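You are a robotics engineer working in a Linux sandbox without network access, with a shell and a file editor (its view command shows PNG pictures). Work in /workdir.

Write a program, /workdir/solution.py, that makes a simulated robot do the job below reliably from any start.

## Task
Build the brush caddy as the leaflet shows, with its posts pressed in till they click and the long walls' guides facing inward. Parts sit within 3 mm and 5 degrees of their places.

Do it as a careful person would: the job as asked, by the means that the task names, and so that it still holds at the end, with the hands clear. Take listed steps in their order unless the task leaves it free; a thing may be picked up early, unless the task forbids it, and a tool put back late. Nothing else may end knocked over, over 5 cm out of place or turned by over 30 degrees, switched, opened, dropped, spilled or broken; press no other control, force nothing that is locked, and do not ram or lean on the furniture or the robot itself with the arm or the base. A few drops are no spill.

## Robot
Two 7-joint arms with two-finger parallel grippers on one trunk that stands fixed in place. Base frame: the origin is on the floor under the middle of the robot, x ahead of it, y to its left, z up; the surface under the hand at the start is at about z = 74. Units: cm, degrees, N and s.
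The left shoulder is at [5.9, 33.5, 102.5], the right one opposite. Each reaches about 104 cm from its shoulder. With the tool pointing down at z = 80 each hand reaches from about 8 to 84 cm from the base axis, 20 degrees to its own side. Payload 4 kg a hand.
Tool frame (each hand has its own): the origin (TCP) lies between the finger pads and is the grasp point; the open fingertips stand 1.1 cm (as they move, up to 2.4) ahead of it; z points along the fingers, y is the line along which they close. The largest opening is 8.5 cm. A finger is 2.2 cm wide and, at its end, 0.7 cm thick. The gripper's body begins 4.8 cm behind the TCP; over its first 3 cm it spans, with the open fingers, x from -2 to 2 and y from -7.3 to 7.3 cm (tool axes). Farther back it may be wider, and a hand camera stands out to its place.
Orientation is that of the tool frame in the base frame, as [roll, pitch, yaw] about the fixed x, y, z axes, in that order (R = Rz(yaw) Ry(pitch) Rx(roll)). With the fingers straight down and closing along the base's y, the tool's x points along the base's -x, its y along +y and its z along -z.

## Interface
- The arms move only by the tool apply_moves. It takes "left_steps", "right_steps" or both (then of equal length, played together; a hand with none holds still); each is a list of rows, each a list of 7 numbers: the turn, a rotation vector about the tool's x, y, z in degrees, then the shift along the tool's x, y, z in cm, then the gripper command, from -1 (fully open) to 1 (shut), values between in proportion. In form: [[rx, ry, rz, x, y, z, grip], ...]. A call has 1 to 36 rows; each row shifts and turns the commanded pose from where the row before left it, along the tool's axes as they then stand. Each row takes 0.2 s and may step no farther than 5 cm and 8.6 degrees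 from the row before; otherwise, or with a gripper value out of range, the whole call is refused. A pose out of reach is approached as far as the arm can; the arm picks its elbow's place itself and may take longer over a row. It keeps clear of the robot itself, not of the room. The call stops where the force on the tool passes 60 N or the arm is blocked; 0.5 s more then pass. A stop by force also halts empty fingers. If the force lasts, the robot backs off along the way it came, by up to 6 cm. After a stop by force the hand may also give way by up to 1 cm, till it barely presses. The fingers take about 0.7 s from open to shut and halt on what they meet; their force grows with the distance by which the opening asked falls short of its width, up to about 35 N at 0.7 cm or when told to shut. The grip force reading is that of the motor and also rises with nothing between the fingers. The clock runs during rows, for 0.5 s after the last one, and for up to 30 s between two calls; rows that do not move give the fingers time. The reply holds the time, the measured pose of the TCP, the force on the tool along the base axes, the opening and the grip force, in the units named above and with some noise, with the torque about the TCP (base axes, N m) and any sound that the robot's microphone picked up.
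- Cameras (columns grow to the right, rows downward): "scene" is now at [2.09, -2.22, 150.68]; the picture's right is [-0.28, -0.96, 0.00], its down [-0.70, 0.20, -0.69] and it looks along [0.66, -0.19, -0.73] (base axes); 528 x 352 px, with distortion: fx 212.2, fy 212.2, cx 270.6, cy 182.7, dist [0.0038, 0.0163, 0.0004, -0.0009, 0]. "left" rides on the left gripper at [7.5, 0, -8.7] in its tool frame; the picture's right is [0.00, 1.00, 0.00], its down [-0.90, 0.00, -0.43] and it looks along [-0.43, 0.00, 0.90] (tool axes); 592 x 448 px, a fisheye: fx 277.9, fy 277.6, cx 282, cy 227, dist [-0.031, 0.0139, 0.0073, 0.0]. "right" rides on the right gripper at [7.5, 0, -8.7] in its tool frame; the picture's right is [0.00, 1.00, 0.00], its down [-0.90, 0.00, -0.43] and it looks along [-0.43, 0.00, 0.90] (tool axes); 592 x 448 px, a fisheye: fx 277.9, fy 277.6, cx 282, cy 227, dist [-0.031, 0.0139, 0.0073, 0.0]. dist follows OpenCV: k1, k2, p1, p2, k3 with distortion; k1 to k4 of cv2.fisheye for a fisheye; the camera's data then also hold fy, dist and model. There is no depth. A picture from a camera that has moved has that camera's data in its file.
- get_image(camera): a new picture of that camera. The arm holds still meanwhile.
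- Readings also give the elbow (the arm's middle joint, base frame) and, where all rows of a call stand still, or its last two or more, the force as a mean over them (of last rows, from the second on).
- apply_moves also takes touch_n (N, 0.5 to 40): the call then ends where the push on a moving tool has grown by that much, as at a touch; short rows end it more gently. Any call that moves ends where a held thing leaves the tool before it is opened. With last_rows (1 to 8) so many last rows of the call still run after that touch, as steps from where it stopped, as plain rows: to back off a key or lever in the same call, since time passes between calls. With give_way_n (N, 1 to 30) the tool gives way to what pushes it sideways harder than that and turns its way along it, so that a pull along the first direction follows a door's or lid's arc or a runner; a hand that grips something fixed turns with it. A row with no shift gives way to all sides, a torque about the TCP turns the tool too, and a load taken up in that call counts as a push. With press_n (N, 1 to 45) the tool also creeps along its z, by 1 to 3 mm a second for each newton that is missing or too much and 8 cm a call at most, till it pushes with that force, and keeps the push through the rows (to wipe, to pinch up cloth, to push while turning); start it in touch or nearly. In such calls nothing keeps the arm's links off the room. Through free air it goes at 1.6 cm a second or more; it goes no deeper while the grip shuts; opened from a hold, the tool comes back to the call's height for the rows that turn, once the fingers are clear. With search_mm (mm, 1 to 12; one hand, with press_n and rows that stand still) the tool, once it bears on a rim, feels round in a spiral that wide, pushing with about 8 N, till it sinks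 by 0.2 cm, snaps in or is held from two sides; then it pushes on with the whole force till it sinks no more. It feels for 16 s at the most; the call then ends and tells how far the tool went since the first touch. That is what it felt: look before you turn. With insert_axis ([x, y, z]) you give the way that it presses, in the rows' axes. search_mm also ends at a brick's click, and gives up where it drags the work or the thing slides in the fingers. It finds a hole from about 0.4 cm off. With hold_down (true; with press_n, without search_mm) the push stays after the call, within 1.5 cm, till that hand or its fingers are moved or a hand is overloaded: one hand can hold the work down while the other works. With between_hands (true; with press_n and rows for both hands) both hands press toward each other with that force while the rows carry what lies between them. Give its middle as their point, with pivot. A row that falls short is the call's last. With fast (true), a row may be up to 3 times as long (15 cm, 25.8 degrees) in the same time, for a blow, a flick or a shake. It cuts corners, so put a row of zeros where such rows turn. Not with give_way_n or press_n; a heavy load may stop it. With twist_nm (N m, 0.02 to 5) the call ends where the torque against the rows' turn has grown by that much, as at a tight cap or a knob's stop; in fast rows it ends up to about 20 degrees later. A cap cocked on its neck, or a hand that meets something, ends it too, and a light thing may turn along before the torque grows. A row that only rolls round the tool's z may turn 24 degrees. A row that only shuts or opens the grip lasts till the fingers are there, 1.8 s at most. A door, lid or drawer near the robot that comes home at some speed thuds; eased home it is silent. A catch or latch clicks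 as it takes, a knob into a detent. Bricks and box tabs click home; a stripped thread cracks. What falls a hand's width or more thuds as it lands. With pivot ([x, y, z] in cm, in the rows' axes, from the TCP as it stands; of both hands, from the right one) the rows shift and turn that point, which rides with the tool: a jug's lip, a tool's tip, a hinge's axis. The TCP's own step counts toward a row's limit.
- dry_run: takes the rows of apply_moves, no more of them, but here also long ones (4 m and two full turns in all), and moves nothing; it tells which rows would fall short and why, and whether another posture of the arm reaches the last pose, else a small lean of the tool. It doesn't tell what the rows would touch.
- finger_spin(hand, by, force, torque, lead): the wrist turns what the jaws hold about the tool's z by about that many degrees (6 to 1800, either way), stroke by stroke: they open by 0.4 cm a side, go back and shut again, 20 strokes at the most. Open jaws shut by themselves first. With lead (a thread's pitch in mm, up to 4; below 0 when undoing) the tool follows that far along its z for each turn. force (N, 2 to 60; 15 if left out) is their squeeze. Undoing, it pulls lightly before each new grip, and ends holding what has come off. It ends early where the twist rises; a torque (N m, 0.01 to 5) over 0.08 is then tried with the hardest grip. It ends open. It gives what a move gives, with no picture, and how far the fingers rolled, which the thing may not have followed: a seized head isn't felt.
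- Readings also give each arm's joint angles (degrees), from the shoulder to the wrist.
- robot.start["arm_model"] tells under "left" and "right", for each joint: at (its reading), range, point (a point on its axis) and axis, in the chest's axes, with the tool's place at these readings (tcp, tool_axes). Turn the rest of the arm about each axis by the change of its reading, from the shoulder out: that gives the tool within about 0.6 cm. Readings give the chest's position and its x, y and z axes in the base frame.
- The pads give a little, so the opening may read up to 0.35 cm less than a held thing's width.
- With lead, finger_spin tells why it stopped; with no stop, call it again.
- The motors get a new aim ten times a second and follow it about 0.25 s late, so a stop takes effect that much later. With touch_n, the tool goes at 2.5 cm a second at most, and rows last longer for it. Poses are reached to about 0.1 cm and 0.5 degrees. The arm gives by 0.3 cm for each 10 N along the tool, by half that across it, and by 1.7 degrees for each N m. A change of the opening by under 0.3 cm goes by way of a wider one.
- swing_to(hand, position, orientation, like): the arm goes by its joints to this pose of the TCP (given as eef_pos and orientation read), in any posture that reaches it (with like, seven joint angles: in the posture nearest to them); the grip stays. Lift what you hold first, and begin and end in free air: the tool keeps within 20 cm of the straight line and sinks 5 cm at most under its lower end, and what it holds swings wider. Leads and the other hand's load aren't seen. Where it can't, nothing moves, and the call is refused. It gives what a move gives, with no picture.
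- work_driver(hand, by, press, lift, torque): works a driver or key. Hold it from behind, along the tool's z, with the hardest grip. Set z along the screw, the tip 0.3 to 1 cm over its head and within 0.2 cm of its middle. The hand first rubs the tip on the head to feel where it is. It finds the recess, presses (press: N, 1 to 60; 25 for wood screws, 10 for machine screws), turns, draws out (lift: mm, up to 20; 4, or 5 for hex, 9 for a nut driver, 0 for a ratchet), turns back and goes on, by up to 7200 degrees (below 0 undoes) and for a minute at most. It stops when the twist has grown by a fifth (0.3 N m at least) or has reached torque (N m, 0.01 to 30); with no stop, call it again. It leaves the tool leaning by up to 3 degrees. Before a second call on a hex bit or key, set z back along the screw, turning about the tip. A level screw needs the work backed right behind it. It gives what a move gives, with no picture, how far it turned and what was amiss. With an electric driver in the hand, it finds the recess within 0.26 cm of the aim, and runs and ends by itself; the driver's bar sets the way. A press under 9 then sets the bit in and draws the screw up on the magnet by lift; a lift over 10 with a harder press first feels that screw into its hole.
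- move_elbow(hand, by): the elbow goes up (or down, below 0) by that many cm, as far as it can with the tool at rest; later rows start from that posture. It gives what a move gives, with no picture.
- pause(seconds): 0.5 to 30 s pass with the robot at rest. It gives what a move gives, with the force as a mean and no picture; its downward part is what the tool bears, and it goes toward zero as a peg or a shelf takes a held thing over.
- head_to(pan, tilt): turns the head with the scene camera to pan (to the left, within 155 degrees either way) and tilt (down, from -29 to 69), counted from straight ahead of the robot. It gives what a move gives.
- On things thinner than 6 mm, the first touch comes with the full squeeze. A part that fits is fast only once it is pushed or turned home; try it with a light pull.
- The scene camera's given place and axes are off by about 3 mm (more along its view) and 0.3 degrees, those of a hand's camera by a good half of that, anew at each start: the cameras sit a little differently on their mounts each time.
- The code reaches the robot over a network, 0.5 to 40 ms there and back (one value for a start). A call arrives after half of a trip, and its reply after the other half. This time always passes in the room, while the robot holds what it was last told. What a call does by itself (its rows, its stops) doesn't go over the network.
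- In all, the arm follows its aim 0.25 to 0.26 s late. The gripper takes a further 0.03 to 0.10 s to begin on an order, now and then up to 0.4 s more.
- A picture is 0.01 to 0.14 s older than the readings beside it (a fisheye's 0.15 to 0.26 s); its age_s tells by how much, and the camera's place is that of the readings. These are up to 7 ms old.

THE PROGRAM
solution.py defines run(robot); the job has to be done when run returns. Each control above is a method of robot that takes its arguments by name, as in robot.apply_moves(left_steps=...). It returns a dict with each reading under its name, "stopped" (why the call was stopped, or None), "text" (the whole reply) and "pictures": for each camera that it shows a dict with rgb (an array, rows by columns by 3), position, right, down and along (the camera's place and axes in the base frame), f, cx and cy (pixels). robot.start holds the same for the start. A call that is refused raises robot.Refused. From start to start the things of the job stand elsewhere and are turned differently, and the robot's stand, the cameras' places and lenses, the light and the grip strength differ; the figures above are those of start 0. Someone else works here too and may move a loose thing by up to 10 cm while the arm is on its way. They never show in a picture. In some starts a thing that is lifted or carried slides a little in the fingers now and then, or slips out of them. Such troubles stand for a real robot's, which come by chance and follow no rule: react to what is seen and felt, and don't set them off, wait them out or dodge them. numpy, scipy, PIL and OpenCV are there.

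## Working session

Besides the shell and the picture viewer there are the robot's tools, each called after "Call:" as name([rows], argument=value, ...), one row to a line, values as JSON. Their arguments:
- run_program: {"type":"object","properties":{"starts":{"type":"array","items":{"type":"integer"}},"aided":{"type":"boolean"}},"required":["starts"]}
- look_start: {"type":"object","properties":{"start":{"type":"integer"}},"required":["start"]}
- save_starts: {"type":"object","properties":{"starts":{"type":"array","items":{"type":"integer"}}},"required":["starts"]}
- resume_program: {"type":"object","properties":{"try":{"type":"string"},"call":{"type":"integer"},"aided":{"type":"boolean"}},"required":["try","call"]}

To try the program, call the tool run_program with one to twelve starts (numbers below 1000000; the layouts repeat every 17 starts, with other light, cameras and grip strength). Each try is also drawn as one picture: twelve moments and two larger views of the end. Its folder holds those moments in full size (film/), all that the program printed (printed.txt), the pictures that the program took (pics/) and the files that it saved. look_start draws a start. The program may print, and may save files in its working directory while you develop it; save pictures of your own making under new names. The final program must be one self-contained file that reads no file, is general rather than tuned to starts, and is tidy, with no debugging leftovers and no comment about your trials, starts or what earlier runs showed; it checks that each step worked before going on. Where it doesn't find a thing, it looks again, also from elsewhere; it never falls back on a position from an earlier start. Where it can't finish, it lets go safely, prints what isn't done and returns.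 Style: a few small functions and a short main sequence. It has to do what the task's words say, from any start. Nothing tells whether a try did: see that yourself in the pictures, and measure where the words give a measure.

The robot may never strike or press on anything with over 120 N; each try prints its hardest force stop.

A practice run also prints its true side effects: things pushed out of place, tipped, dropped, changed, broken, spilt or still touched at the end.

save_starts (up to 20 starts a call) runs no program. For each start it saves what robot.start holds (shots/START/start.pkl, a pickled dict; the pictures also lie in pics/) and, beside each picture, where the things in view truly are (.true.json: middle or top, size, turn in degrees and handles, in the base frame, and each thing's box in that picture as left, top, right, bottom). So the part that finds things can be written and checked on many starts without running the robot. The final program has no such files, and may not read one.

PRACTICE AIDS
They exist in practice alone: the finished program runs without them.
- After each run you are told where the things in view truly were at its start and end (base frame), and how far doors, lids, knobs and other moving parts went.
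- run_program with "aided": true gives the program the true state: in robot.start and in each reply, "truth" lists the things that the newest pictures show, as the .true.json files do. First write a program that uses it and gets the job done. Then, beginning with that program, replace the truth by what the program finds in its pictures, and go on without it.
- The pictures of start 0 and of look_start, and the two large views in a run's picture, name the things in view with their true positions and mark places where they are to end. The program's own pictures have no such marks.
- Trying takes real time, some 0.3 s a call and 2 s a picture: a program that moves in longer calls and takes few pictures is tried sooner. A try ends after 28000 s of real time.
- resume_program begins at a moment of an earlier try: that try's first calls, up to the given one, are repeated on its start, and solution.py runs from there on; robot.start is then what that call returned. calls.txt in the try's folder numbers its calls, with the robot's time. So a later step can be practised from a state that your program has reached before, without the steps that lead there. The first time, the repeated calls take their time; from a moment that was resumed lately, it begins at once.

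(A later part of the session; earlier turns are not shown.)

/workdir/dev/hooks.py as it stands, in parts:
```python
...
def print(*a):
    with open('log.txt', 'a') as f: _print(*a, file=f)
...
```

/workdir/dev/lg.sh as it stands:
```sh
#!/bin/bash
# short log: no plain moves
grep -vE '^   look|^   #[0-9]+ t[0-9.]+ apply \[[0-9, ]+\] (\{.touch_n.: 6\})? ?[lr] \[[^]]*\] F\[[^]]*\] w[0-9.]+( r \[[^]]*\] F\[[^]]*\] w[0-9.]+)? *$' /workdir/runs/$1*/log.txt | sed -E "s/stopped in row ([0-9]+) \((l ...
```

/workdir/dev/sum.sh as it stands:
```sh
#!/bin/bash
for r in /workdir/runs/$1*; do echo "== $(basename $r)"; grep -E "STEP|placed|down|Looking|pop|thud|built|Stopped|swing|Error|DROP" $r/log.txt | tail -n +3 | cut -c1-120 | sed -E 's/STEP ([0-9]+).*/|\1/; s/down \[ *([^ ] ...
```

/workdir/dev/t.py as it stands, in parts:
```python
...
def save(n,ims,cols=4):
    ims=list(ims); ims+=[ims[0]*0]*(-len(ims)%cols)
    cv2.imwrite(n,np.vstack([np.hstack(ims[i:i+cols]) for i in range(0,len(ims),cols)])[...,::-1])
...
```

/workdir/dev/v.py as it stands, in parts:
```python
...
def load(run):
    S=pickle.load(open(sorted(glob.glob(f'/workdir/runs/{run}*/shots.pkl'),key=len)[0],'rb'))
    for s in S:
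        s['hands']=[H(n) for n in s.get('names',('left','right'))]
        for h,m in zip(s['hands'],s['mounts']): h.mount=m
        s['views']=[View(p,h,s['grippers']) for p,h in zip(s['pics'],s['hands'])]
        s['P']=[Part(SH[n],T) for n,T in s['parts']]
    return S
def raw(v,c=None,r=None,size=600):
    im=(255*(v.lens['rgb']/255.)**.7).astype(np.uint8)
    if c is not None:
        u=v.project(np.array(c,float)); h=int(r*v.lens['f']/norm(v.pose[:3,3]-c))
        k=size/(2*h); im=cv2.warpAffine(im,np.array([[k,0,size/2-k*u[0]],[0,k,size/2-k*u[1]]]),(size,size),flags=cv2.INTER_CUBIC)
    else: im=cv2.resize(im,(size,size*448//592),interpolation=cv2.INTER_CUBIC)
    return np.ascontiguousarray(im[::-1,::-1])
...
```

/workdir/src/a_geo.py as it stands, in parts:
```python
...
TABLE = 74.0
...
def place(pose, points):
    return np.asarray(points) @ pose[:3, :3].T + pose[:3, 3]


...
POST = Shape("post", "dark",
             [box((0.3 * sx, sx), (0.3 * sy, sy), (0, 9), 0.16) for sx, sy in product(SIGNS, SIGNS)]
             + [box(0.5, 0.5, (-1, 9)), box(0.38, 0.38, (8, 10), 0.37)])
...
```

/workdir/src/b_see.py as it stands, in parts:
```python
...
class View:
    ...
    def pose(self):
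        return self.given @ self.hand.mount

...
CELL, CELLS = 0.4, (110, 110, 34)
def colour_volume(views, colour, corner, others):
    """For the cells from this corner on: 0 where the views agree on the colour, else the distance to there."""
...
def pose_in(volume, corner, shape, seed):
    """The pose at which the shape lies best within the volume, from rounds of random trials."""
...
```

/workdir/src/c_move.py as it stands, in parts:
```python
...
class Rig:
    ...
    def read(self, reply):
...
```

Call:
run_program(starts=[30,32,33,19,25,27,34,35])

```text
start 30: the program ran to its end; ended at 566 s after 311 calls; force stops 0; side effects: none; picture: runs/020_start30/film.png
truly, at the start (base frame, cm): caddy base middle [52.6, 4.8, 74.8], turned -167.0 degrees; drain grate middle [70.2, -41.3, 74.9], turned -160.0 degrees; long wall panel middle [69.2, 32.0, 78.9], turned -90.0 degrees; end wall panel middle [58.0, 37.8, 78.9], turned -90.0 degrees; long wall panel middle [63.7, 32.0, 78.9], turned -90.0 degrees; end wall panel middle [58.0, 26.2, 78.9], turned -90.0 degrees; dividing panel middle [51.5, 32.0, 78.4], turned -90.0 degrees; top rim middle [60.6, -26.1, 77.0], turned -84.0 degrees; corner post middle [67.9, -16.4, 80.2], turned -84.0 degrees; corner post middle [68.5, -22.4, 80.2], turned -84.0 degrees; corner post middle [69.0, -28.3, 80.2], turned -84.0 degrees; corner post middle [69.6, -34.3, 80.2], turned -84.0 degrees; panel rack middle [59.0, 32.0, 74.9], turned -90.0 degrees; post block middle [58.8, -26.3, 75.3], turned -84.0 degrees
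truly, at the end (base frame, cm): caddy base middle [52.6, 4.9, 74.8], turned -167.0 degrees; drain grate middle [52.6, 5.0, 75.5], turned -167.0 degrees; long wall panel middle [51.7, 8.5, 79.9], turned 13.0 degrees; end wall panel middle [45.4, 3.3, 79.9], turned -76.0 degrees; long wall panel middle [53.4, 1.3, 79.9], turned -166.0 degrees; end wall panel middle [59.8, 6.6, 79.9], turned -77.0 degrees; dividing panel middle [52.5, 5.0, 80.2], turned 104.0 degrees; top rim middle [52.6, 5.0, 85.0], turned -167.0 degrees; corner post middle [58.9, 10.4, 80.2], turned -167.0 degrees; corner post middle [60.7, 2.8, 80.2], turned -166.0 degrees; corner post middle [44.5, 7.0, 80.2], turned -77.0 degrees; corner post middle [46.3, -0.6, 80.2], turned -77.0 degrees; panel rack middle [58.9, 32.0, 74.9], turned -90.0 degrees; post block middle [58.8, -26.3, 75.3], turned -84.0 degrees

start 32: the program ran to its end; ended at 552 s after 292 calls; force stops 0; side effects: none; picture: runs/020_start32/film.png
truly, at the start (base frame, cm): caddy base middle [59.7, 3.4, 74.8], turned -75.0 degrees; drain grate middle [47.1, -18.0, 75.7], turned -92.0 degrees; long wall panel middle [67.2, 32.9, 78.9], turned -89.0 degrees; end wall panel middle [55.8, 38.4, 78.9], turned -89.0 degrees; long wall panel middle [61.7, 32.8, 78.9], turned -89.0 degrees; end wall panel middle [56.1, 26.8, 78.9], turned -89.0 degrees; dividing panel middle [49.4, 32.5, 78.4], turned -89.0 degrees; top rim middle [62.7, -23.4, 77.0], turned -82.0 degrees; corner post middle [69.5, -13.3, 80.2], turned -82.0 degrees; corner post middle [70.3, -19.2, 80.2], turned -82.0 degrees; corner post middle [71.2, -25.2, 80.2], turned -82.0 degrees; corner post middle [72.1, -31.1, 80.2],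 turned -82.0 degrees; panel rack middle [56.9, 32.7, 74.9], turned -89.0 degrees; post block middle [60.9, -23.7, 75.3], turned -82.0 degrees
truly, at the end (base frame, cm): caddy base middle [59.7, 3.3, 74.8], turned -75.0 degrees; drain grate middle [59.6, 3.3, 75.5], turned 105.0 degrees; long wall panel middle [63.2, 4.2, 79.9], turned -75.0 degrees; end wall panel middle [57.6, 10.4, 79.9], turned -165.0 degrees; long wall panel middle [56.2, 2.3, 79.9], turned 105.0 degrees; end wall panel middle [61.7, -3.9, 79.9], turned 15.0 degrees; dividing panel middle [59.6, 3.3, 80.2], turned 16.0 degrees; top rim middle [59.7, 3.3, 85.0], turned 105.0 degrees; corner post middle [65.3, -2.8, 80.2], turned -165.0 degrees; corner post middle [57.8, -4.9, 80.2], turned -74.0 degrees; corner post middle [61.5, 11.5, 80.2], turned 15.0 degrees; corner post middle [54.0, 9.4, 80.2], turned -75.0 degrees; panel rack middle [57.0, 32.7, 74.9], turned -89.0 degrees; post block middle [60.9, -23.6, 75.3], turned -82.0 degrees

start 33: the program ran to its end; ended at 594 s after 316 calls; force stops 0; side effects: none; picture: runs/020_start33/film.png
truly, at the start (base frame, cm): caddy base middle [55.0, 4.4, 74.8], turned -83.0 degrees; drain grate middle [55.2, -7.2, 75.7], turned -152.0 degrees; long wall panel middle [64.2, 32.0, 78.9], turned -90.0 degrees; end wall panel middle [53.0, 37.8, 78.9], turned -90.0 degrees; long wall panel middle [58.7, 32.0, 78.9], turned -90.0 degrees; end wall panel middle [53.0, 26.2, 78.9], turned -90.0 degrees; dividing panel middle [46.5, 32.0, 78.4], turned -90.0 degrees; top rim middle [55.8, -26.0, 77.0], turned -90.0 degrees; corner post middle [64.0, -17.0, 80.2], turned -90.0 degrees; corner post middle [64.0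, -23.0, 80.2], turned -90.0 degrees; corner post middle [64.0, -29.0, 80.2], turned -90.0 degrees; corner post middle [64.0, -35.0, 80.2], turned -90.0 degrees; panel rack middle [54.0, 32.0, 74.9], turned -90.0 degrees; post block middle [54.0, -26.0, 75.3], turned -90.0 degrees; caddy leaflet middle [84.0, -15.7, 87.3], turned -86.0 degrees; red napkin middle [86.5, 39.0, 75.8]
truly, at the end (base frame, cm): caddy base middle [55.0, 4.4, 74.8], turned -83.0 degrees; drain grate middle [55.1, 4.4, 75.5], turned 97.0 degrees; long wall panel middle [58.6, 4.8, 79.9], turned -82.0 degrees; end wall panel middle [54.1, 11.7, 79.9], turned -173.0 degrees; long wall panel middle [51.4, 3.9, 79.9], turned 97.0 degrees; end wall panel middle [56.0, -3.0, 79.9], turned -173.0 degrees; dividing panel middle [55.0, 4.3, 80.2], turned 7.0 degrees; top rim middle [55.1, 4.4, 85.0], turned 98.0 degrees; corner post middle [59.9, -2.4, 80.2], turned -82.0 degrees; corner post middle [52.1, -3.4, 80.2], turned -82.0 degrees; corner post middle [58.0, 12.3, 80.2], turned -173.0 degrees; corner post middle [50.2, 11.3, 80.2], turned -173.0 degrees; panel rack middle [54.0, 32.0, 74.9], turned -90.0 degrees; post block middle [54.0, -26.0, 75.3], turned -90.0 degrees

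start 19: the program ran to its end; ended at 646 s after 277 calls; force stops 0; side effects: none; picture: runs/020_start19/film.png
truly, at the start (base frame, cm): caddy base middle [47.4, -0.6, 74.8], turned -74.0 degrees; drain grate middle [39.3, 0.0, 76.1], turned -119.0 degrees; long wall panel middle [58.4, 28.4, 78.9], turned -88.0 degrees; end wall panel middle [46.9, 33.8, 78.9], turned -88.0 degrees; long wall panel middle [52.9, 28.2, 78.9], turned -88.0 degrees; end wall panel middle [47.3, 22.2, 78.9], turned -88.0 degrees; dividing panel middle [40.6, 27.8, 78.4], turned -88.0 degrees; top rim middle [55.4, -30.1, 77.0], turned -90.0 degrees; corner post middle [63.7, -21.1, 80.2], turned -90.0 degrees; corner post middle [63.7, -27.1, 80.2], turned -90.0 degrees; corner post middle [63.6, -33.1, 80.2], turned -90.0 degrees; corner post middle [63.6, -39.1, 80.2], turned -90.0 degrees; panel rack middle [48.1, 28.0, 74.9], turned -88.0 degrees; post block middle [53.6, -30.1, 75.3], turned -90.0 degrees; red napkin middle [81.5, 33.9, 75.8]; yellow dishcloth middle [76.1, 11.4, 76.5]
truly, at the end (base frame, cm): caddy base middle [47.4, -0.7, 74.8], turned -73.0 degrees; drain grate middle [47.4, -0.8, 75.5], turned -74.0 degrees; long wall panel middle [58.4, 28.4, 78.9], turned -88.0 degrees; end wall panel middle [46.9, 33.8, 78.9], turned -88.0 degrees; long wall panel middle [52.9, 28.2, 78.9], turned -88.0 degrees; end wall panel middle [47.3, 22.2, 78.9], turned -88.0 degrees; dividing panel middle [40.6, 27.8, 78.4], turned -88.0 degrees; top rim middle [55.4, -30.1, 77.0], turned -90.0 degrees; corner post middle [53.2, -6.7, 80.2], turned -74.0 degrees; corner post middle [45.7, -8.9, 80.2], turned -74.0 degrees; corner post middle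 [61.9, -12.2, 75.0], turned -47.0 degrees; corner post middle [63.6, -39.1, 80.2], turned -90.0 degrees; panel rack middle [48.1, 28.0, 74.9], turned -88.0 degrees; post block middle [53.6, -30.1, 75.3], turned -90.0 degrees; caddy leaflet middle [80.1, -26.8, 87.3], turned -90.0 degrees

start 25: the program ran to its end; ended at 573 s after 315 calls; force stops 0; side effects: none; picture: runs/020_start25/film.png
truly, at the start (base frame, cm): caddy base middle [57.4, 3.5, 74.8], turned -169.0 degrees; drain grate middle [70.6, 1.3, 75.8], turned -2.0 degrees; long wall panel middle [74.2, 32.0, 78.9], turned -90.0 degrees; end wall panel middle [63.0, 37.8, 78.9], turned -90.0 degrees; long wall panel middle [68.7, 32.0, 78.9], turned -90.0 degrees; end wall panel middle [63.0, 26.2, 78.9], turned -90.0 degrees; dividing panel middle [56.5, 32.0, 78.4], turned -90.0 degrees; top rim middle [66.2, -21.8, 77.0], turned -104.0 degrees; corner post middle [76.3, -15.1, 80.2], turned -104.0 degrees; corner post middle [74.9, -20.9, 80.2], turned -104.0 degrees; corner post middle [73.4, -26.7, 80.2], turned -104.0 degrees; corner post middle [72.0, -32.6, 80.2], turned -104.0 degrees; panel rack middle [64.0, 32.0, 74.9], turned -90.0 degrees; post block middle [64.4, -21.4, 75.3], turned -104.0 degrees
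truly, at the end (base frame, cm): caddy base middle [57.2, 3.4, 74.8], turned -170.0 degrees; drain grate middle [57.1, 3.4, 75.5], turned 10.0 degrees; long wall panel middle [56.5, 7.0, 79.9], turned 10.0 degrees; end wall panel middle [49.9, 2.1, 79.9], turned -80.0 degrees; long wall panel middle [57.8, -0.3, 79.9], turned -170.0 degrees; end wall panel middle [64.4, 4.7, 79.9], turned 100.0 degrees; dividing panel middle [57.1, 3.3, 80.2], turned 100.0 degrees; top rim middle [57.1, 3.4, 85.0], turned 10.0 degrees; corner post middle [65.1, 0.8, 80.2], turned -80.0 degrees; corner post middle [63.8, 8.5, 80.2], turned -170.0 degrees; corner post middle [49.2, 5.9, 80.2], turned -80.0 degrees; corner post middle [50.6, -1.8, 80.2], turned -80.0 degrees; panel rack middle [64.0, 32.0, 74.9], turned -90.0 degrees; post block middle [64.4, -21.4, 75.3], turned -104.0 degrees

start 27: the program ran to its end; ended at 555 s after 322 calls; force stops 0; side effects: none; picture: runs/020_start27/film.png
truly, at the start (base frame, cm): caddy base middle [50.1, -4.4, 74.8], turned 103.0 degrees; drain grate middle [69.9, -15.8, 74.9], turned 88.0 degrees; long wall panel middle [68.3, 23.9, 78.9], turned -86.0 degrees; end wall panel middle [56.6, 28.9, 78.9], turned -86.0 degrees; long wall panel middle [62.8, 23.5, 78.9], turned -86.0 degrees; end wall panel middle [57.5, 17.3, 78.9], turned -86.0 degrees; dividing panel middle [50.6, 22.6, 78.4], turned -86.0 degrees; top rim middle [63.5, -35.1, 77.0], turned -86.0 degrees; corner post middle [71.1, -25.6, 80.2], turned -86.0 degrees; corner post middle [71.5, -31.6, 80.2], turned -86.0 degrees; corner post middle [71.9, -37.6, 80.2], turned -86.0 degrees; corner post middle [72.3, -43.5, 80.2], turned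 -86.0 degrees; post block middle [61.7, -35.3, 75.3], turned -86.0 degrees; panel rack middle [58.0, 23.2, 74.9], turned -86.0 degrees; caddy leaflet middle [89.3, -34.3, 87.3], turned -92.0 degrees
truly, at the end (base frame, cm): caddy base middle [49.9, -4.4, 74.8], turned 103.0 degrees; drain grate middle [49.8, -4.4, 75.5], turned 103.0 degrees; long wall panel middle [53.5, -3.6, 79.9], turned -77.0 degrees; end wall panel middle [48.2, 2.9, 79.9], turned -167.0 degrees; long wall panel middle [46.4, -5.2, 79.9], turned 103.0 degrees; end wall panel middle [51.6, -11.6, 79.9], turned -167.0 degrees; dividing panel middle [50.0, -4.5, 80.2], turned 13.0 degrees; top rim middle [49.8, -4.4, 85.0], turned -77.0 degrees; corner post middle [55.3, -10.7, 80.2], turned -77.0 degrees; corner post middle [47.7, -12.5, 80.2], turned -77.0 degrees; corner post middle [52.0, 3.7, 80.2], turned -77.0 degrees; corner post middle [44.4, 2.0, 80.2], turned -167.0 degrees; post block middle [61.7, -35.3, 75.3], turned -86.0 degrees; panel rack middle [57.7, 23.1, 74.9], turned -86.0 degrees

start 34: the program ran to its end; ended at 579 s after 331 calls; force stops 0; side effects: none; picture: runs/020_start34/film.png
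truly, at the start (base frame, cm): caddy base middle [55.4, -9.7, 74.8], turned -94.0 degrees; drain grate middle [66.9, -18.2, 75.7], turned -80.0 degrees; long wall panel middle [64.2, 17.0, 78.9], turned -90.0 degrees; end wall panel middle [53.0, 22.8, 78.9], turned -90.0 degrees; long wall panel middle [58.7, 17.0, 78.9], turned -90.0 degrees; end wall panel middle [53.0, 11.2, 78.9], turned -90.0 degrees; dividing panel middle [46.5, 17.0, 78.4], turned -90.0 degrees; top rim middle [58.0, -36.3, 77.0], turned -88.0 degrees; corner post middle [65.9, -27.1, 80.2], turned -88.0 degrees; corner post middle [66.1, -33.1, 80.2], turned -88.0 degrees; corner post middle [66.3, -39.1, 80.2], turned -88.0 degrees; corner post middle [66.5, -45.1, 80.2], turned -88.0 degrees; panel rack middle [54.0, 17.0, 74.9], turned -90.0 degrees; post block middle [56.2, -36.4, 75.3], turned -88.0 degrees; caddy leaflet middle [84.3, -33.9, 87.3], turned -95.0 degrees; red napkin middle [86.5, 23.9, 75.8]
truly, at the end (base frame, cm): caddy base middle [55.3, -9.6, 74.8], turned -95.0 degrees; drain grate middle [55.2, -9.5, 75.5], turned 85.0 degrees; long wall panel middle [51.6, -9.1, 79.9], turned 85.0 degrees; end wall panel middle [54.5, -16.9, 79.9], turned 175.0 degrees; long wall panel middle [58.9, -9.9, 79.9], turned -96.0 degrees; end wall panel middle [55.9, -2.1, 79.9], turned -5.0 degrees; dividing panel middle [55.2, -9.4, 80.2], turned 175.0 degrees; top rim middle [55.3, -9.5, 85.0], turned 84.0 degrees; corner post middle [52.1, -1.8, 80.2], turned -6.0 degrees; corner post middle [59.8, -2.6, 80.2], turned -6.0 degrees; corner post middle [50.7, -16.6, 80.2], turned -5.0 degrees; corner post middle [58.5, -17.3, 80.2], turned -5.0 degrees; post block middle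 [56.2, -36.4, 75.3], turned -88.0 degrees; panel rack middle [54.0, 17.0, 74.9], turned -90.0 degrees

start 35: the program ran to its end; ended at 639 s after 345 calls; force stops 0; side effects: none; picture: runs/020_start35/film.png
truly, at the start (base frame, cm): caddy base middle [48.4, -11.8, 74.8], turned -6.0 degrees; drain grate middle [48.6, -51.3, 75.7], turned 14.0 degrees; long wall panel middle [59.2, 22.0, 78.9], turned -90.0 degrees; end wall panel middle [48.0, 27.8, 78.9], turned -90.0 degrees; long wall panel middle [53.7, 22.0, 78.9], turned -90.0 degrees; end wall panel middle [48.0, 16.2, 78.9], turned -90.0 degrees; dividing panel middle [41.5, 22.0, 78.4], turned -90.0 degrees; top rim middle [48.8, -34.7, 77.0], turned -95.0 degrees; corner post middle [57.8, -26.5, 80.2], turned -95.0 degrees; corner post middle [57.2, -32.5, 80.2], turned -95.0 degrees; corner post middle [56.7, -38.5, 80.2], turned -95.0 degrees; corner post middle [56.1, -44.4, 80.2], turned -95.0 degrees; panel rack middle [49.0, 22.0, 74.9], turned -90.0 degrees; post block middle [47.0, -34.6, 75.3], turned -95.0 degrees; yellow dishcloth middle [76.1, 6.5, 76.5]; caddy leaflet middle [79.3, -27.8, 87.3], turned -95.0 degrees
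truly, at the end (base frame, cm): caddy base middle [48.4, -11.9, 74.8], turned -7.0 degrees; drain grate middle [48.3, -11.9, 75.5], turned -7.0 degrees; long wall panel middle [48.8, -8.3, 79.9], turned -7.0 degrees; end wall panel middle [41.1, -11.0, 79.9], turned -97.0 degrees; long wall panel middle [48.0, -15.6, 79.9], turned 174.0 degrees; end wall panel middle [55.7, -12.8, 79.9], turned 83.0 degrees; dividing panel middle [48.5, -11.9, 80.2], turned 84.0 degrees; top rim middle [48.4, -11.9, 85.0], turned 173.0 degrees; corner post middle [56.2, -8.8, 80.2], turned -97.0 degrees; corner post middle [55.3, -16.6, 80.2], turned -96.0 degrees; corner post middle [41.5, -7.2, 80.2], turned -6.0 degrees; corner post middle [40.6, -14.9, 80.2], turned -97.0 degrees; post block middle [47.0, -34.6, 75.3], turned -95.0 degrees; panel rack middle [49.0, 22.0, 74.9], turned -90.0 degrees; caddy leaflet middle [79.3, -27.8, 87.3], turned -95.0 degrees
```

```bash
cd /workdir; dev/sum.sh 020; dev/lg.sh 020_start19 200 | sed -n '/STEP 3/,$p' | head -120
```

```text
== 020_start19
|0 d0.5 T0.09 |1 d0.94 d0.97 d0.14 |2 d0.25 |3 #120 t225.4 apply [13, 13] l [42.08, 24.53, 105.91] F[-0.4, 1.1, -1.1] w8.54 r [50.42, -1.48, 100.05] F[-2.2, 4.3, 0 Looking again, since the post slipped out. Looking again, since the post was not found. Looking again, since the post was not found. Looking again, since the post was not found. Looking again, since the post was not found. Looking again, since the post was not found. Stopped, since the post could not be set in. Not set in: post, post, long wall, long wall, end wall, end wall, divider, 
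== 020_start25
|0 d0.56 T0.02 |1 d0.23 |2 d1.06 d0.25 |3 d0.45 |4 d0.41 |5 d0.04 T0.01 |6 d0.08 T0.01 |7 d9.07 d0.08 T0.23 |8 d0.09 T0.04 |9 d0.04 T0.07 |10 d0.06 T0.04 The caddy is built. 
== 020_start27
|0 d0.58 T0.06 |1 d0.16 |2 d0.21 |3 d0.3 |4 d0.84 d0.24 |5 d0.09 T0.09 |6 d8.84 d0.1 T0.1 |7 d0.08 T0.07 |8 d0.04 T-0. |9 d0.02 T0.17 |10 d1. d0.11 T0.08 The caddy is built. 
== 020_start30
|0 d0. T0.02 |1 d0.24 |2 d0.29 |3 d0.81 d0.15 |4 d1.06 d0.23 |5 d0.05 T0.04 |6 d0.12 T0. |7 d0.14 T0.07 |8 d0.12 T0.04 |9 d0.06 T0.18 |10 d-0.02 T0.05 The caddy is built. 
== 020_start32
|0 d0.13 T0.01 |1 d0.25 |2 d0.18 |3 d0.24 |4 d0.4 |5 d0.13 T0.06 |6 d0.08 T0.17 |7 d0.06 T0.02 |8 d0.05 T-0.07 |9 d-0.03 T0.07 |10 d0.07 T0.07 The caddy is built. 
== 020_start33
|0 d0.48 T-0.01 |1 d0.89 d0.14 |2 d0.25 |3 d0.32 |4 d0.42 |5 d0.06 T0.18 |6 d0.79 d0.09 T0.24 |7 d0. T0.1 |8 d0.07 T-0.01 |9 d0.02 T0.15 |10 d0.04 T0.07 The caddy is built. 
== 020_start34
|0 d0.54 T0.03 |1 d0.98 d0.18 |2 d0.2 |3 d0.97 d0.89 d1.07 d0.16 |4 d0.16 |5 d0.5 T0. |6 d0.13 T0.18 |7 d0.11 T0.09 |8 d0.02 T0.04 |9 d0.12 T0.16 |10 d0.13 T0.02 The caddy is built. 
== 020_start35
|0 d0.56 T0.05 |1 d0.16 |2 d0.3 |3 d0.12 |4 d0.95 d0.16 |5 d0. T0. |6 d0.01 T0.02 |7 d0.04 T0.5 T0.03 |8 d8.96 d0.01 T0.07 |9 d-0.04 T0.1 |10 d0.02 T0.05 The caddy is built. 
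STEP 3 post after call 109
 best post 1 True 0.84 [ 63.57 -33.18 75.6 -0. -0. -0.22] [0.84] 0.1
 grip right [-0. -0. 7.83 0. -0. 90. ] 2.0 [ 58.87 0.32 59.13 -99.75]
 #120 t225.4 apply [13, 13] l [42.08, 24.53, 105.91] F[-0.4, 1.1, -1.1] w8.54 r [50.42, -1.48, 100.05] F[-2.2, 4.3, 0.0] w0.0 stopped in row 12 (right hand): the held thing left the tool; the comm {'h
Looking again, since the post slipped out.
 best base 1 True 0.84 [ 47.4 -0.79 75.55 -0. -0. -73.53] [0.9 0.8] 1.0
 best top rim 1 True 0.81 [ 55.49 -30.16 77.4 0. 0. -90.44] [0.5 0.69] 0.5
 best post 1 True 0.92 [ 63.59 -39.19 75.6 -0. -0. -0.28] [0. 0.81] 0.2
 best long wall 1 True 0.97 [53.12 28.17 74.6 -0. 0. 92.14] [0.95 0.78] 0.7
 best divider 1 True 0.82 [ 40.66 27.66 74.6 0. 0. -88.18] [0.76 0. ] 0.2
 best post 1 False 0.07 [50.42 -1.47 92.27 0.2 0. 13.3 ] [0.07 0.06] 0.2
 search post 1 False [50.42 -1.47 92.27 0.2 0. 13.3 ] 3.7
 near post False 0.06 [50.42 -1.47 92.27 0.2 0. 13.3 ] 30.6
Looking again, since the post was not found.
 best base 1 True 0.85 [ 47.4 -0.79 75.55 -0. -0. -73.46] [0.89 0.83] 1.0
 best top rim 1 True 0.78 [ 55.49 -30.16 77.4 0. 0. -90.42] [0.48 0.66] 0.5
 best post 1 True 0.92 [ 63.6 -39.21 75.6 -0. -0. -0.96] [0. 0.79] 0.3
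 best long wall 1 True 0.97 [53.12 28.18 74.6 -0. 0. 92.12] [0.94 0.82] 0.7
 best divider 1 True 0.8 [ 40.66 27.68 74.6 0. 0. -88.18] [0.75 0. ] 0.2
 best post 1 False 0.06 [50.42 -1.47 92.27 0.2 0. 13.3 ] [0.08 0.04] 0.2
 search post 1 False [50.42 -1.47 92.27 0.2 0. 13.3 ] 3.6
 near post False 0.04 [50.42 -1.47 92.27 0.2 0. 13.3 ] 34.3
Looking again, since the post was not found.
 best base 1 True 0.84 [ 47.4 -0.79 75.55 -0. -0. -73.5 ] [0.89 0.82] 1.0
 best top rim 1 True 0.79 [ 55.49 -30.16 77.4 0. 0. -90.44] [0.5 0.68] 0.4
 best post 1 True 0.9 [ 63.59 -39.2 75.6 -0. -0. -0.87] [0. 0.79] 0.2
 best long wall 1 True 0.98 [53.12 28.19 74.6 -0. 0. 92.18] [0.94 0.81] 0.7
 best divider 1 True 0.81 [ 40.65 27.68 74.6 0. 0. -88.28] [0.76 0. ] 0.2
 best post 1 False 0.04 [50.42 -1.47 92.27 0.2 0. 13.3 ] [0.06 0.03] 0.2
 search post 1 False [50.42 -1.47 92.27 0.2 0. 13.3 ] 3.4
 near post False 0.05 [50.42 -1.47 92.27 0.2 0. 13.3 ] 34.4
Looking again, since the post was not found.
 best base 1 True 0.84 [ 47.4 -0.78 75.55 -0. -0. -73.51] [0.89 0.82] 1.0
 best top rim 1 True 0.79 [ 55.48 -30.16 77.4 0. 0. -90.44] [0.51 0.64] 0.4
 best post 1 True 0.87 [ 63.59 -39.19 75.6 -0. -0. -0.41] [0. 0.69] 0.2
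 best long wall 1 True 0.98 [53.13 28.2 74.6 -0. 0. 92.16] [0.94 0.8 ] 0.7
 best divider 1 True 0.81 [ 40.65 27.68 74.6 0. -0. -88.36] [0.76 0. ] 0.2
 best post 1 False 0.08 [50.42 -1.47 92.27 0.2 0. 13.3 ] [0.1 0.06] 0.2
 search post 1 False [50.42 -1.47 92.27 0.2 0. 13.3 ] 3.3
 near post False 0.07 [50.42 -1.47 92.27 0.2 0. 13.3 ] 32.0
Looking again, since the post was not found.
 best base 1 True 0.85 [ 47.39 -0.78 75.55 -0. -0. -73.5 ] [0.89 0.83] 0.6
 best top rim 1 True 0.79 [ 55.49 -30.17 77.4 0. 0. -90.46] [0.5 0.68] 0.2
 best post 1 True 0.92 [ 63.58 -39.19 75.6 -0. -0. -0.38] [0. 0.78] 0.1
 best long wall 1 True 0.98 [53.11 28.19 74.6 -0. 0. 92.18] [0.95 0.82] 0.4
 best divider 1 True 0.82 [ 40.64 27.68 74.6 0. -0. -88.07] [0.76 0. ] 0.1
 best post 1 False 0.06 [50.42 -1.47 92.27 0.2 0. 13.3 ] [0.1 0.03] 0.1
 search post 1 False [50.42 -1.47 92.27 0.2 0. 13.3 ] 2.3
 near post False 0.05 [50.42 -1.47 92.27 0.2 0. 13.3 ] 28.5
Looking again, since the post was not found.
Stopped, since the post could not be set in. Not set in: post, post, long wall, long wall, end wall, end wall, divider, top rim
```

View /workdir/runs/020_start19/film.png

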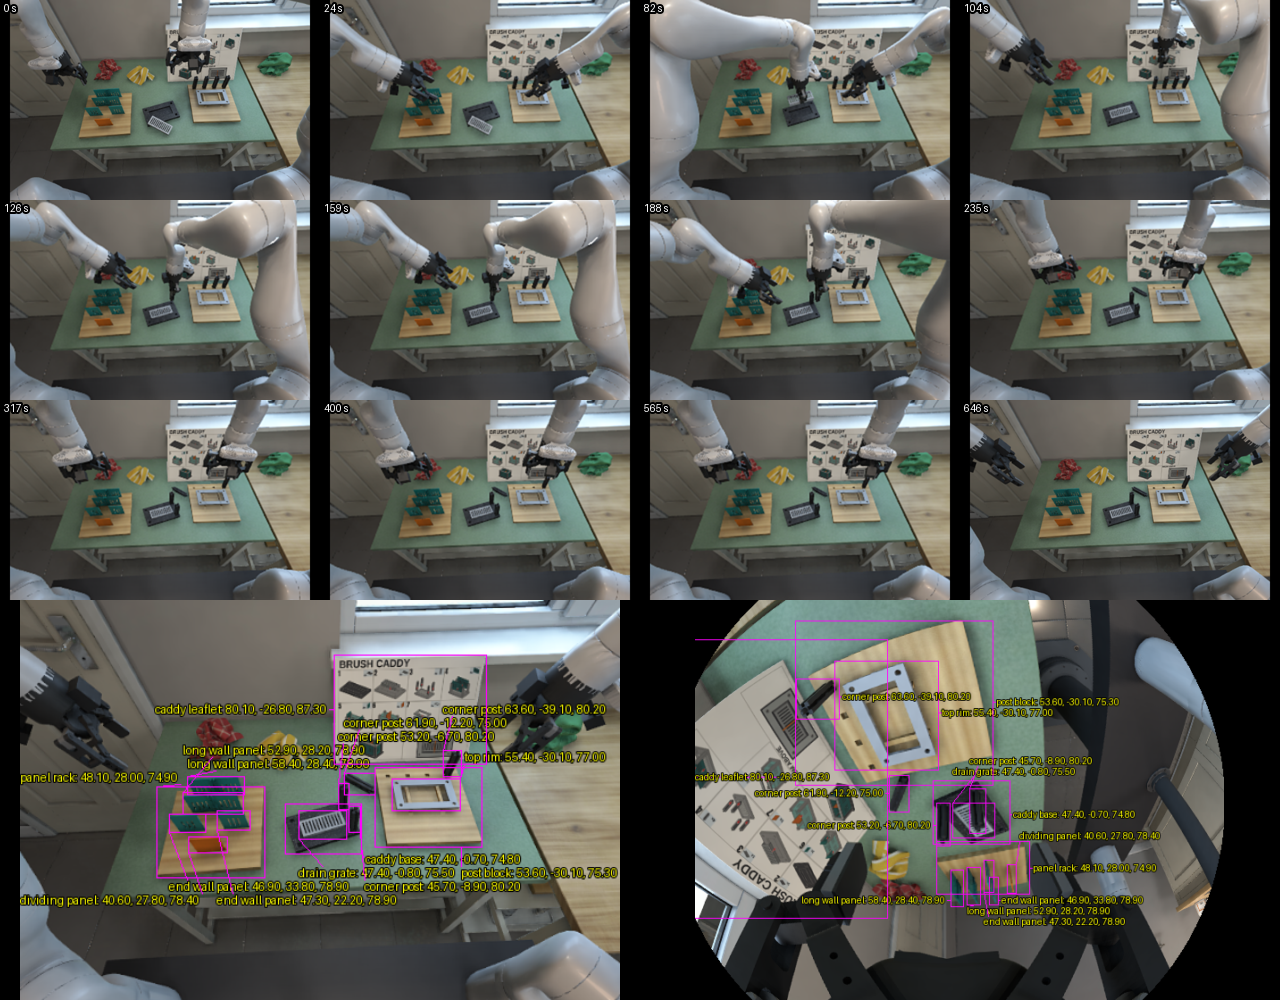

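```bash
cd /workdir && grep -n -B8 -A22 "#120 " runs/020_start19/log.txt | cut -c1-330; cat > /tmp/a.py <<'EOF'
exec(open('/workdir/dev/v.py').read())
S=load('020_start19')
print([(i,s['n'],len(s['views'])) for i,s in enumerate(S)])
EOF
python3 /tmp/a.py
```

```text
126-  grip right [-0.   -0.    7.83  0.   -0.   90.  ] 2.0 [ 58.87   0.32  59.13 -99.75]
127-   #113 t212.7 apply [3]  r [63.73, -32.97, 88.83] F[0.0, 0.0, 0.4] w3.7   
128-   #114 t214.6 apply [7] {'touch_n': 6} r [63.65, -33.05, 85.62] F[0.0, -0.5, 0.4] w3.7   
129-   #115 t216.9 apply [9] {'touch_n': 6} r [63.65, -33.06, 84.54] F[-0.6, -0.1, 0.2] w3.7   
130-   #116 t219.2 apply [8] {'touch_n': 6} r [63.59, -33.17, 83.39] F[-1.0, 0.5, 0.0] w3.7   
131-   #117 t220.1 apply [1]  r [63.59, -33.16, 83.38] F[1.2, -0.5, -0.4] w2.0   
132-   #118 t221.2 apply [3]  r [63.57, -33.18, 85.95] F[0.3, 0.1, -0.8] w2.0   
133-   #119 t222.6 apply [4]  r [63.43, -33.05, 96.1] F[-0.6, -0.4, -1.1] w2.0   
134:   #120 t225.4 apply [13, 13]  l [42.08, 24.53, 105.91] F[-0.4, 1.1, -1.1] w8.54 r [50.42, -1.48, 100.05] F[-2.2, 4.3, 0.0] w0.0 stopped in row 12 (right hand): the held thing left the tool; the comm {'heard': 'thud'} ['heard: thud']
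135-Looking again, since the post slipped out.
136-   #121 t233.2 apply [36, 36]  l [42.3, 22.84, 108.22] F[0.2, 0.1, 0.0] w8.54 r [42.57, -22.79, 108.2] F[-0.4, -0.1, 0.5] w8.52   
137-   #122 t234.1 apply [2, 2]  l [45.04, 21.88, 104.92] F[0.9, 0.3, -0.1] w8.54 r [45.07, -22.64, 105.16] F[0.0, -0.7, -0.7] w8.52   
138-   look 14 (#125)
139-   #126 t238.0 apply [7, 7]  l [61.9, 27.97, 103.24] F[0.2, -1.1, -0.4] w8.54 r [61.86, -27.68, 103.03] F[-0.4, 0.3, -0.5] w8.52   
140-   look 15 (#129)
141-   #130 t241.6 apply [6, 6]  l [56.42, 42.18, 102.86] F[-0.7, 0.6, 0.3] w8.54 r [55.94, -42.33, 102.92] F[0.1, -0.1, -0.1] w8.52   
142-   look 16 (#133)
143-  best base 1 True 0.84 [ 47.4   -0.79  75.55  -0.    -0.   -73.53] [0.9 0.8] 1.0
144-  best top rim 1 True 0.81 [ 55.49 -30.16  77.4    0.     0.   -90.44] [0.5  0.69] 0.5
145-  best post 1 True 0.92 [ 63.59 -39.19  75.6   -0.    -0.    -0.28] [0.   0.81] 0.2
146-  best long wall 1 True 0.97 [53.12 28.17 74.6  -0.    0.   92.14] [0.95 0.78] 0.7
147-  best divider 1 True 0.82 [ 40.66  27.66  74.6    0.     0.   -88.18] [0.76 0.  ] 0.2
148-  best post 1 False 0.07 [50.42 -1.47 92.27  0.2   0.   13.3 ] [0.07 0.06] 0.2
149-  search post 1 False [50.42 -1.47 92.27  0.2   0.   13.3 ] 3.7
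150-   #134 t258.5 apply [36, 36]  l [44.72, 33.56, 108.27] F[0.5, 0.2, 0.7] w8.54 r [46.37, -7.93, 95.27] F[0.5, 0.3, 0.3] w8.52   
151-   look 17 (#136)
152-   #137 t262.4 apply [11, 11]  l [44.86, 33.32, 107.82] F[0.6, 0.3, 0.2] w8.54 r [54.61, -8.28, 95.45] F[0.7, 0.0, -1.0] w8.52   
153-   look 18 (#139)
154-   #140 t266.3 apply [11, 11]  l [44.74, 33.47, 108.01] F[-0.5, -0.6, 0.0] w8.54 r [58.47, -1.42, 95.45] F[0.7, -1.1, 1.5] w8.52   
155-   look 19 (#142)
156-   #143 t270.2 apply [11, 11]  l [45.3, 33.35, 107.62] F[0.0, -0.6, -1.1] w8.54 r [54.27, 5.42, 95.25] F[-0.6, -0.3, 0.2] w8.52   
[(0, 6, 2), (1, 10, 2), (2, 14, 2), (3, 18, 2), (4, 21, 1), (5, 32, 2), (6, 43, 2), (7, 46, 1), (8, 57, 2), (9, 67, 2), (10, 77, 2), (11, 89, 1), (12, 100, 2), (13, 112, 1), (14, 125, 2), (15, 129, 2), (16, 133, 2), (17, 136, 1), (18, 139, 1), (19, 142, 1), (20, 145, 1), (21, 148, 1), (22, 151, 1), (23, 156, 2), (24, 160, 2), (25, 164, 2), (26, 167, 1), (27, 170, 1), (28, 173, 1), (29, 176, 1), (30, 179, 1), (31, 182, 1), (32, 187, 2), (33, 191, 2), (34, 195, 2), (35, 198, 1), (36, 201, 1), (37, 204, 1), (38, 207, 1), (39, 210, 1), (40, 213, 1), (41, 218, 2), (42, 222, 2), (43, 226, 2), (44, 229, 1), (45, 232, 1), (46, 235, 1), (47, 238, 1), (48, 241, 1), (49, 244, 1), (50, 249, 2), (51, 253, 2), (52, 257, 2), (53, 260, 1), (54, 263, 1), (55, 266, 1), (56, 269, 1), (57, 272, 1), (58, 275, 1)]
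```

```bash
cd /workdir && cat > /tmp/a.py <<'EOF'
exec(open('/workdir/dev/v.py').read())
S=load('020_start19')
views=[v for s in S[14:23] for v in s['views']]
P=S[22]['P']; part=P[-1]; print([(p.shape.name,p.pose[:3,3]) for p in P])
corner=np.r_[part.pose[:2,3]-CELL*CELLS[0]/2,TABLE]
vol=colour_volume(views,'dark',corner,set(P)-{part})
from scipy.ndimage import label
L,n=label(vol==0)
for i in range(1,n+1):
    c=np.argwhere(L==i)
    if len(c)>10: print(len(c),corner+CELL*c.mean(0),CELL*np.ptp(c,axis=0))
for seed in range(6): print(place(pose_in(vol,corner,POST,seed),POST.centre))
ims=[]
for v in views:
    im=raw(v,(61.9,-12.2,75),9,300)
    v2=v.lens; v.lens=dict(v2,rgb=np.repeat(v.masks['dark'][...,None],3,2).astype(np.uint8)*255); m=raw(v,(61.9,-12.2,75),9,300); v.lens=v2
    ims.append(np.vstack([im,m]))
save('/tmp/o.png',[cv2.resize(np.ascontiguousarray(i),(200,400)) for i in ims],6)
EOF
python3 /tmp/a.py
```

```text
[('base', array([47.4 , -0.79, 75.55])), ('drain grate', array([47.4 , -0.79, 76.35])), ('post', array([53.24, -6.78, 75.55])), ('post', array([45.76, -8.99, 75.55])), ('top rim', array([ 55.49, -30.16,  77.4 ])), ('post', array([ 63.59, -39.19,  75.6 ])), ('post', array([50.42, -1.47, 92.27])), ('long wall', array([53.12, 28.17, 74.6 ])), ('long wall', array([58.62, 28.37, 74.6 ])), ('end wall', array([46.96, 33.74, 74.6 ])), ('end wall', array([47.4 , 22.15, 74.6 ])), ('divider', array([40.66, 27.66, 74.6 ]))]
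44054 [24.71 17.72 79.93] [14.8 43.6 13.2]
50 [33.42  7.75 84.02] [2.  2.  2.4]
17 [33.25 10.2  83.86] [1.2 1.6 1.6]
67 [34.45 11.9  86.33] [0.4 6.  2.8]
1594 [49.49 48.87 85.77] [27.2  1.6  4.4]
39 [58.28 48.97 79.55] [2.8 1.2 1.6]
13 [62.11 48.8  86.89] [0.4 1.2 0.8]
[22.54 12.83 83.38]
[22.57 15.55 82.84]
[21.59 11.38 80.99]
[22.36 15.12 81.97]
[24.81 16.48 82.58]
[25.39 13.88 84.69]
```

View /tmp/o.png

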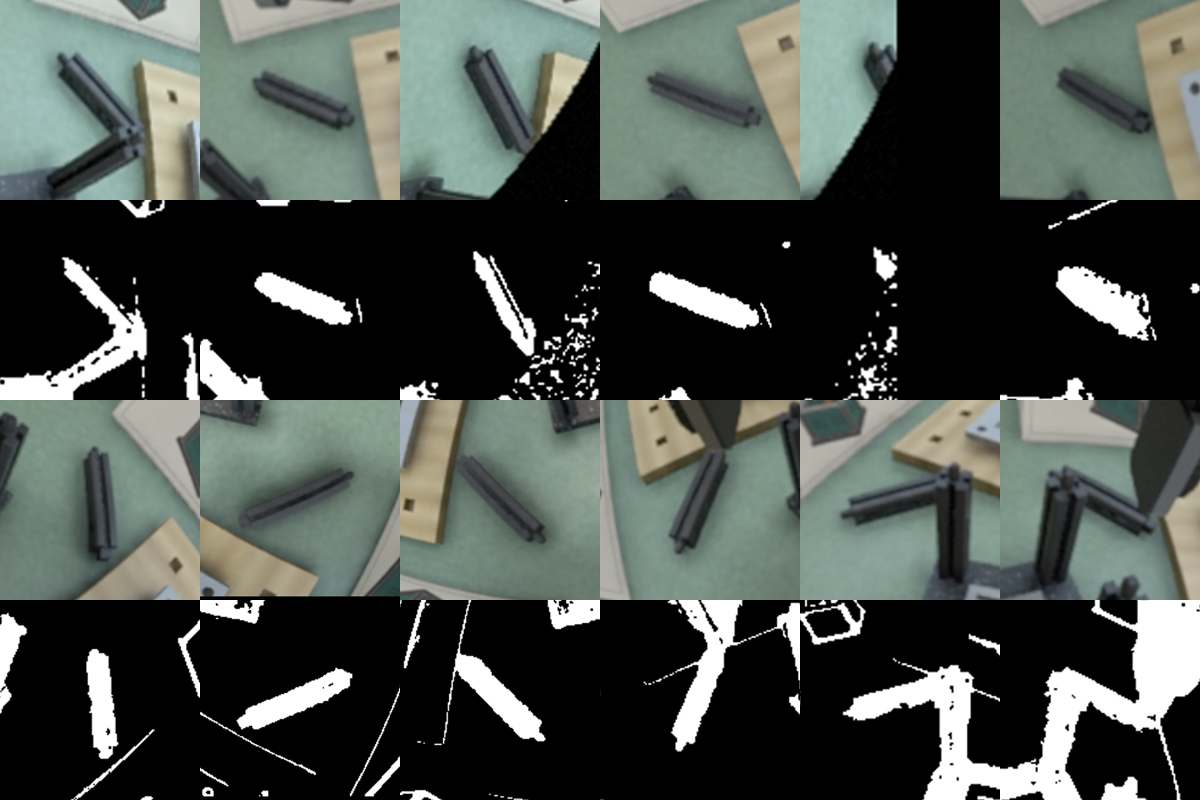

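```bash
cd /workdir && cat > /tmp/a.py <<'EOF'
exec(open('/workdir/dev/v.py').read())
S=load('020_start19')
views=[v for s in S[14:23] for v in s['views']]
P=S[22]['P']; part=P[6]
corner=np.r_[part.pose[:2,3]-CELL*CELLS[0]/2,TABLE]
vol=colour_volume(views,'dark',corner,set(P)-{part})
from scipy.ndimage import label
L,n=label(vol==0)
for i in range(1,n+1):
    c=np.argwhere(L==i)
    if len(c)>30: print(len(c),corner+CELL*c.mean(0),CELL*np.ptp(c,axis=0))
for seed in range(3): print(place(pose_in(vol,corner,POST,seed),POST.centre))
ims=[]
for run,ks in (('020_start19',(14,16)),('018_start3',(8,10)),('020_start25',(0,1)),('020_start27',(0,1)),('020_start33',(0,1)),('020_start34',(0,1))):
  S=load(run)
  for v in [S[ks[0]]['views'][0],S[ks[1]]['views'][1]]:
    r,g,b=cv2.GaussianBlur(v.rgb,(0,0),1.5).transpose(2,0,1)
    green=cv2.erode(np.uint8((abs(r-g)<.07*g)&(abs(b-g)<.07*g)&(g>.4)),np.ones((9,9)))
    hull=cv2.convexHull(cv2.findNonZero(green))
    im=v.lens['rgb'].copy(); im[green>0]=im[green>0]*np.array([1,1,.3]); cv2.polylines(im,[hull],True,(255,0,0),2); ims.append(cv2.resize(im,(300,227)))
save('/tmp/o.png',ims,4)
EOF
python3 /tmp/a.py
```

```text
2394 [ 30.17 -17.9   84.4 ] [ 3.6 14.8  9.6]
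134 [29.36 -5.61 86.02] [2.  7.2 2.8]
8076 [29.78 11.99 81.66] [ 5.6 28.8 13.2]
143 [29.37  4.03 76.29] [2.  2.8 5.2]
34 [33.38  7.78 84.15] [1.6 2.  1.6]
36 [34.42 12.75 86.32] [0.  3.2 2.4]
1049 [ 61.52 -12.56  75.63] [6.8 8.4 4.8]
116 [ 71.64 -17.23  76.76] [1.2 6.4 3.6]
[29.78 14.25 83.33]
[29.77 14.16 83.29]
[29.46 13.13 80.74]
```

View /tmp/o.png

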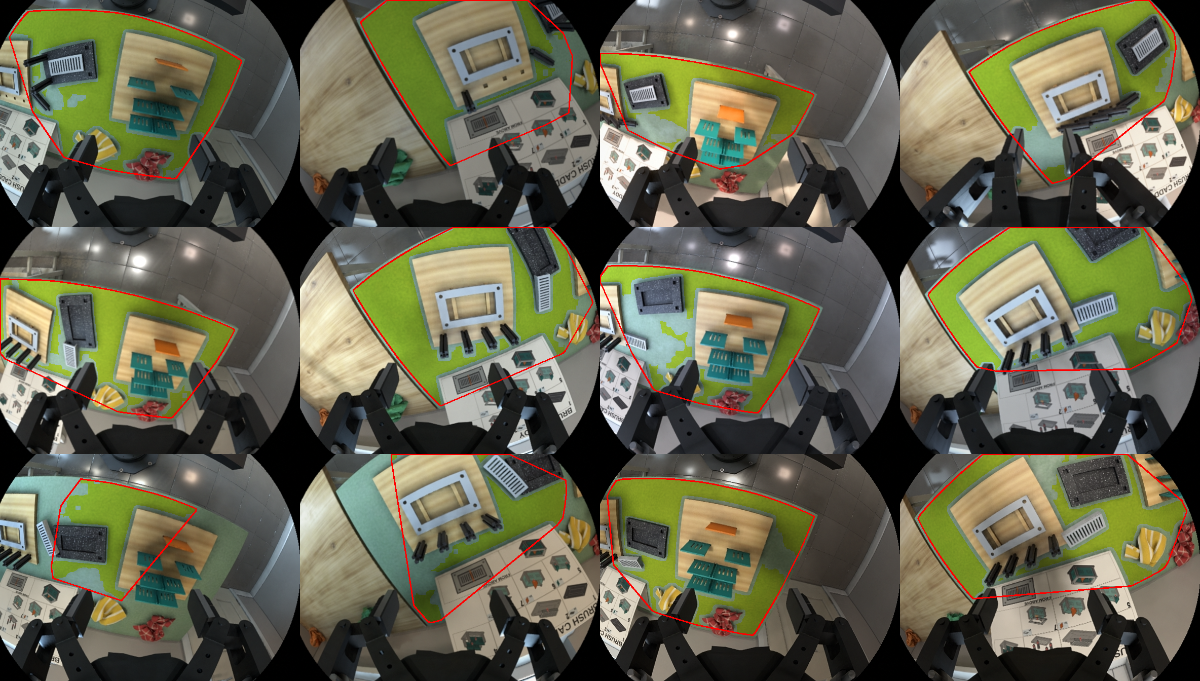

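```bash
cd /workdir && cat > /tmp/a.py <<'EOF'
exec(open('/workdir/dev/v.py').read())
ims=[]
for run in sorted(glob.glob('/workdir/runs/0[12][5890]_*')):
  if not os.path.exists(run+'/shots.pkl'): continue
  try: S=load(os.path.basename(run))
  except Exception as e: continue
  if len(S)<2: continue
  for v in [S[0]['views'][0],S[1]['views'][1]]:
    r,g,b=cv2.GaussianBlur(v.rgb,(0,0),0.7).transpose(2,0,1)
    green=cv2.erode(np.uint8((abs(r-g)<.11*g)&(abs(b-g)<.14*g)&(g>.4)),np.ones((9,9)))
    hull=cv2.convexHull(cv2.findNonZero(green))
    im=v.lens['rgb'].copy(); im[green>0]=im[green>0]*np.array([1,1,.3]); cv2.polylines(im,[hull],True,(255,0,0),4); ims.append(cv2.resize(im,(170,128),interpolation=cv2.INTER_AREA))
save('/tmp/o.png',ims,8)
EOF
python3 /tmp/a.py
```

```text
(no output)
```

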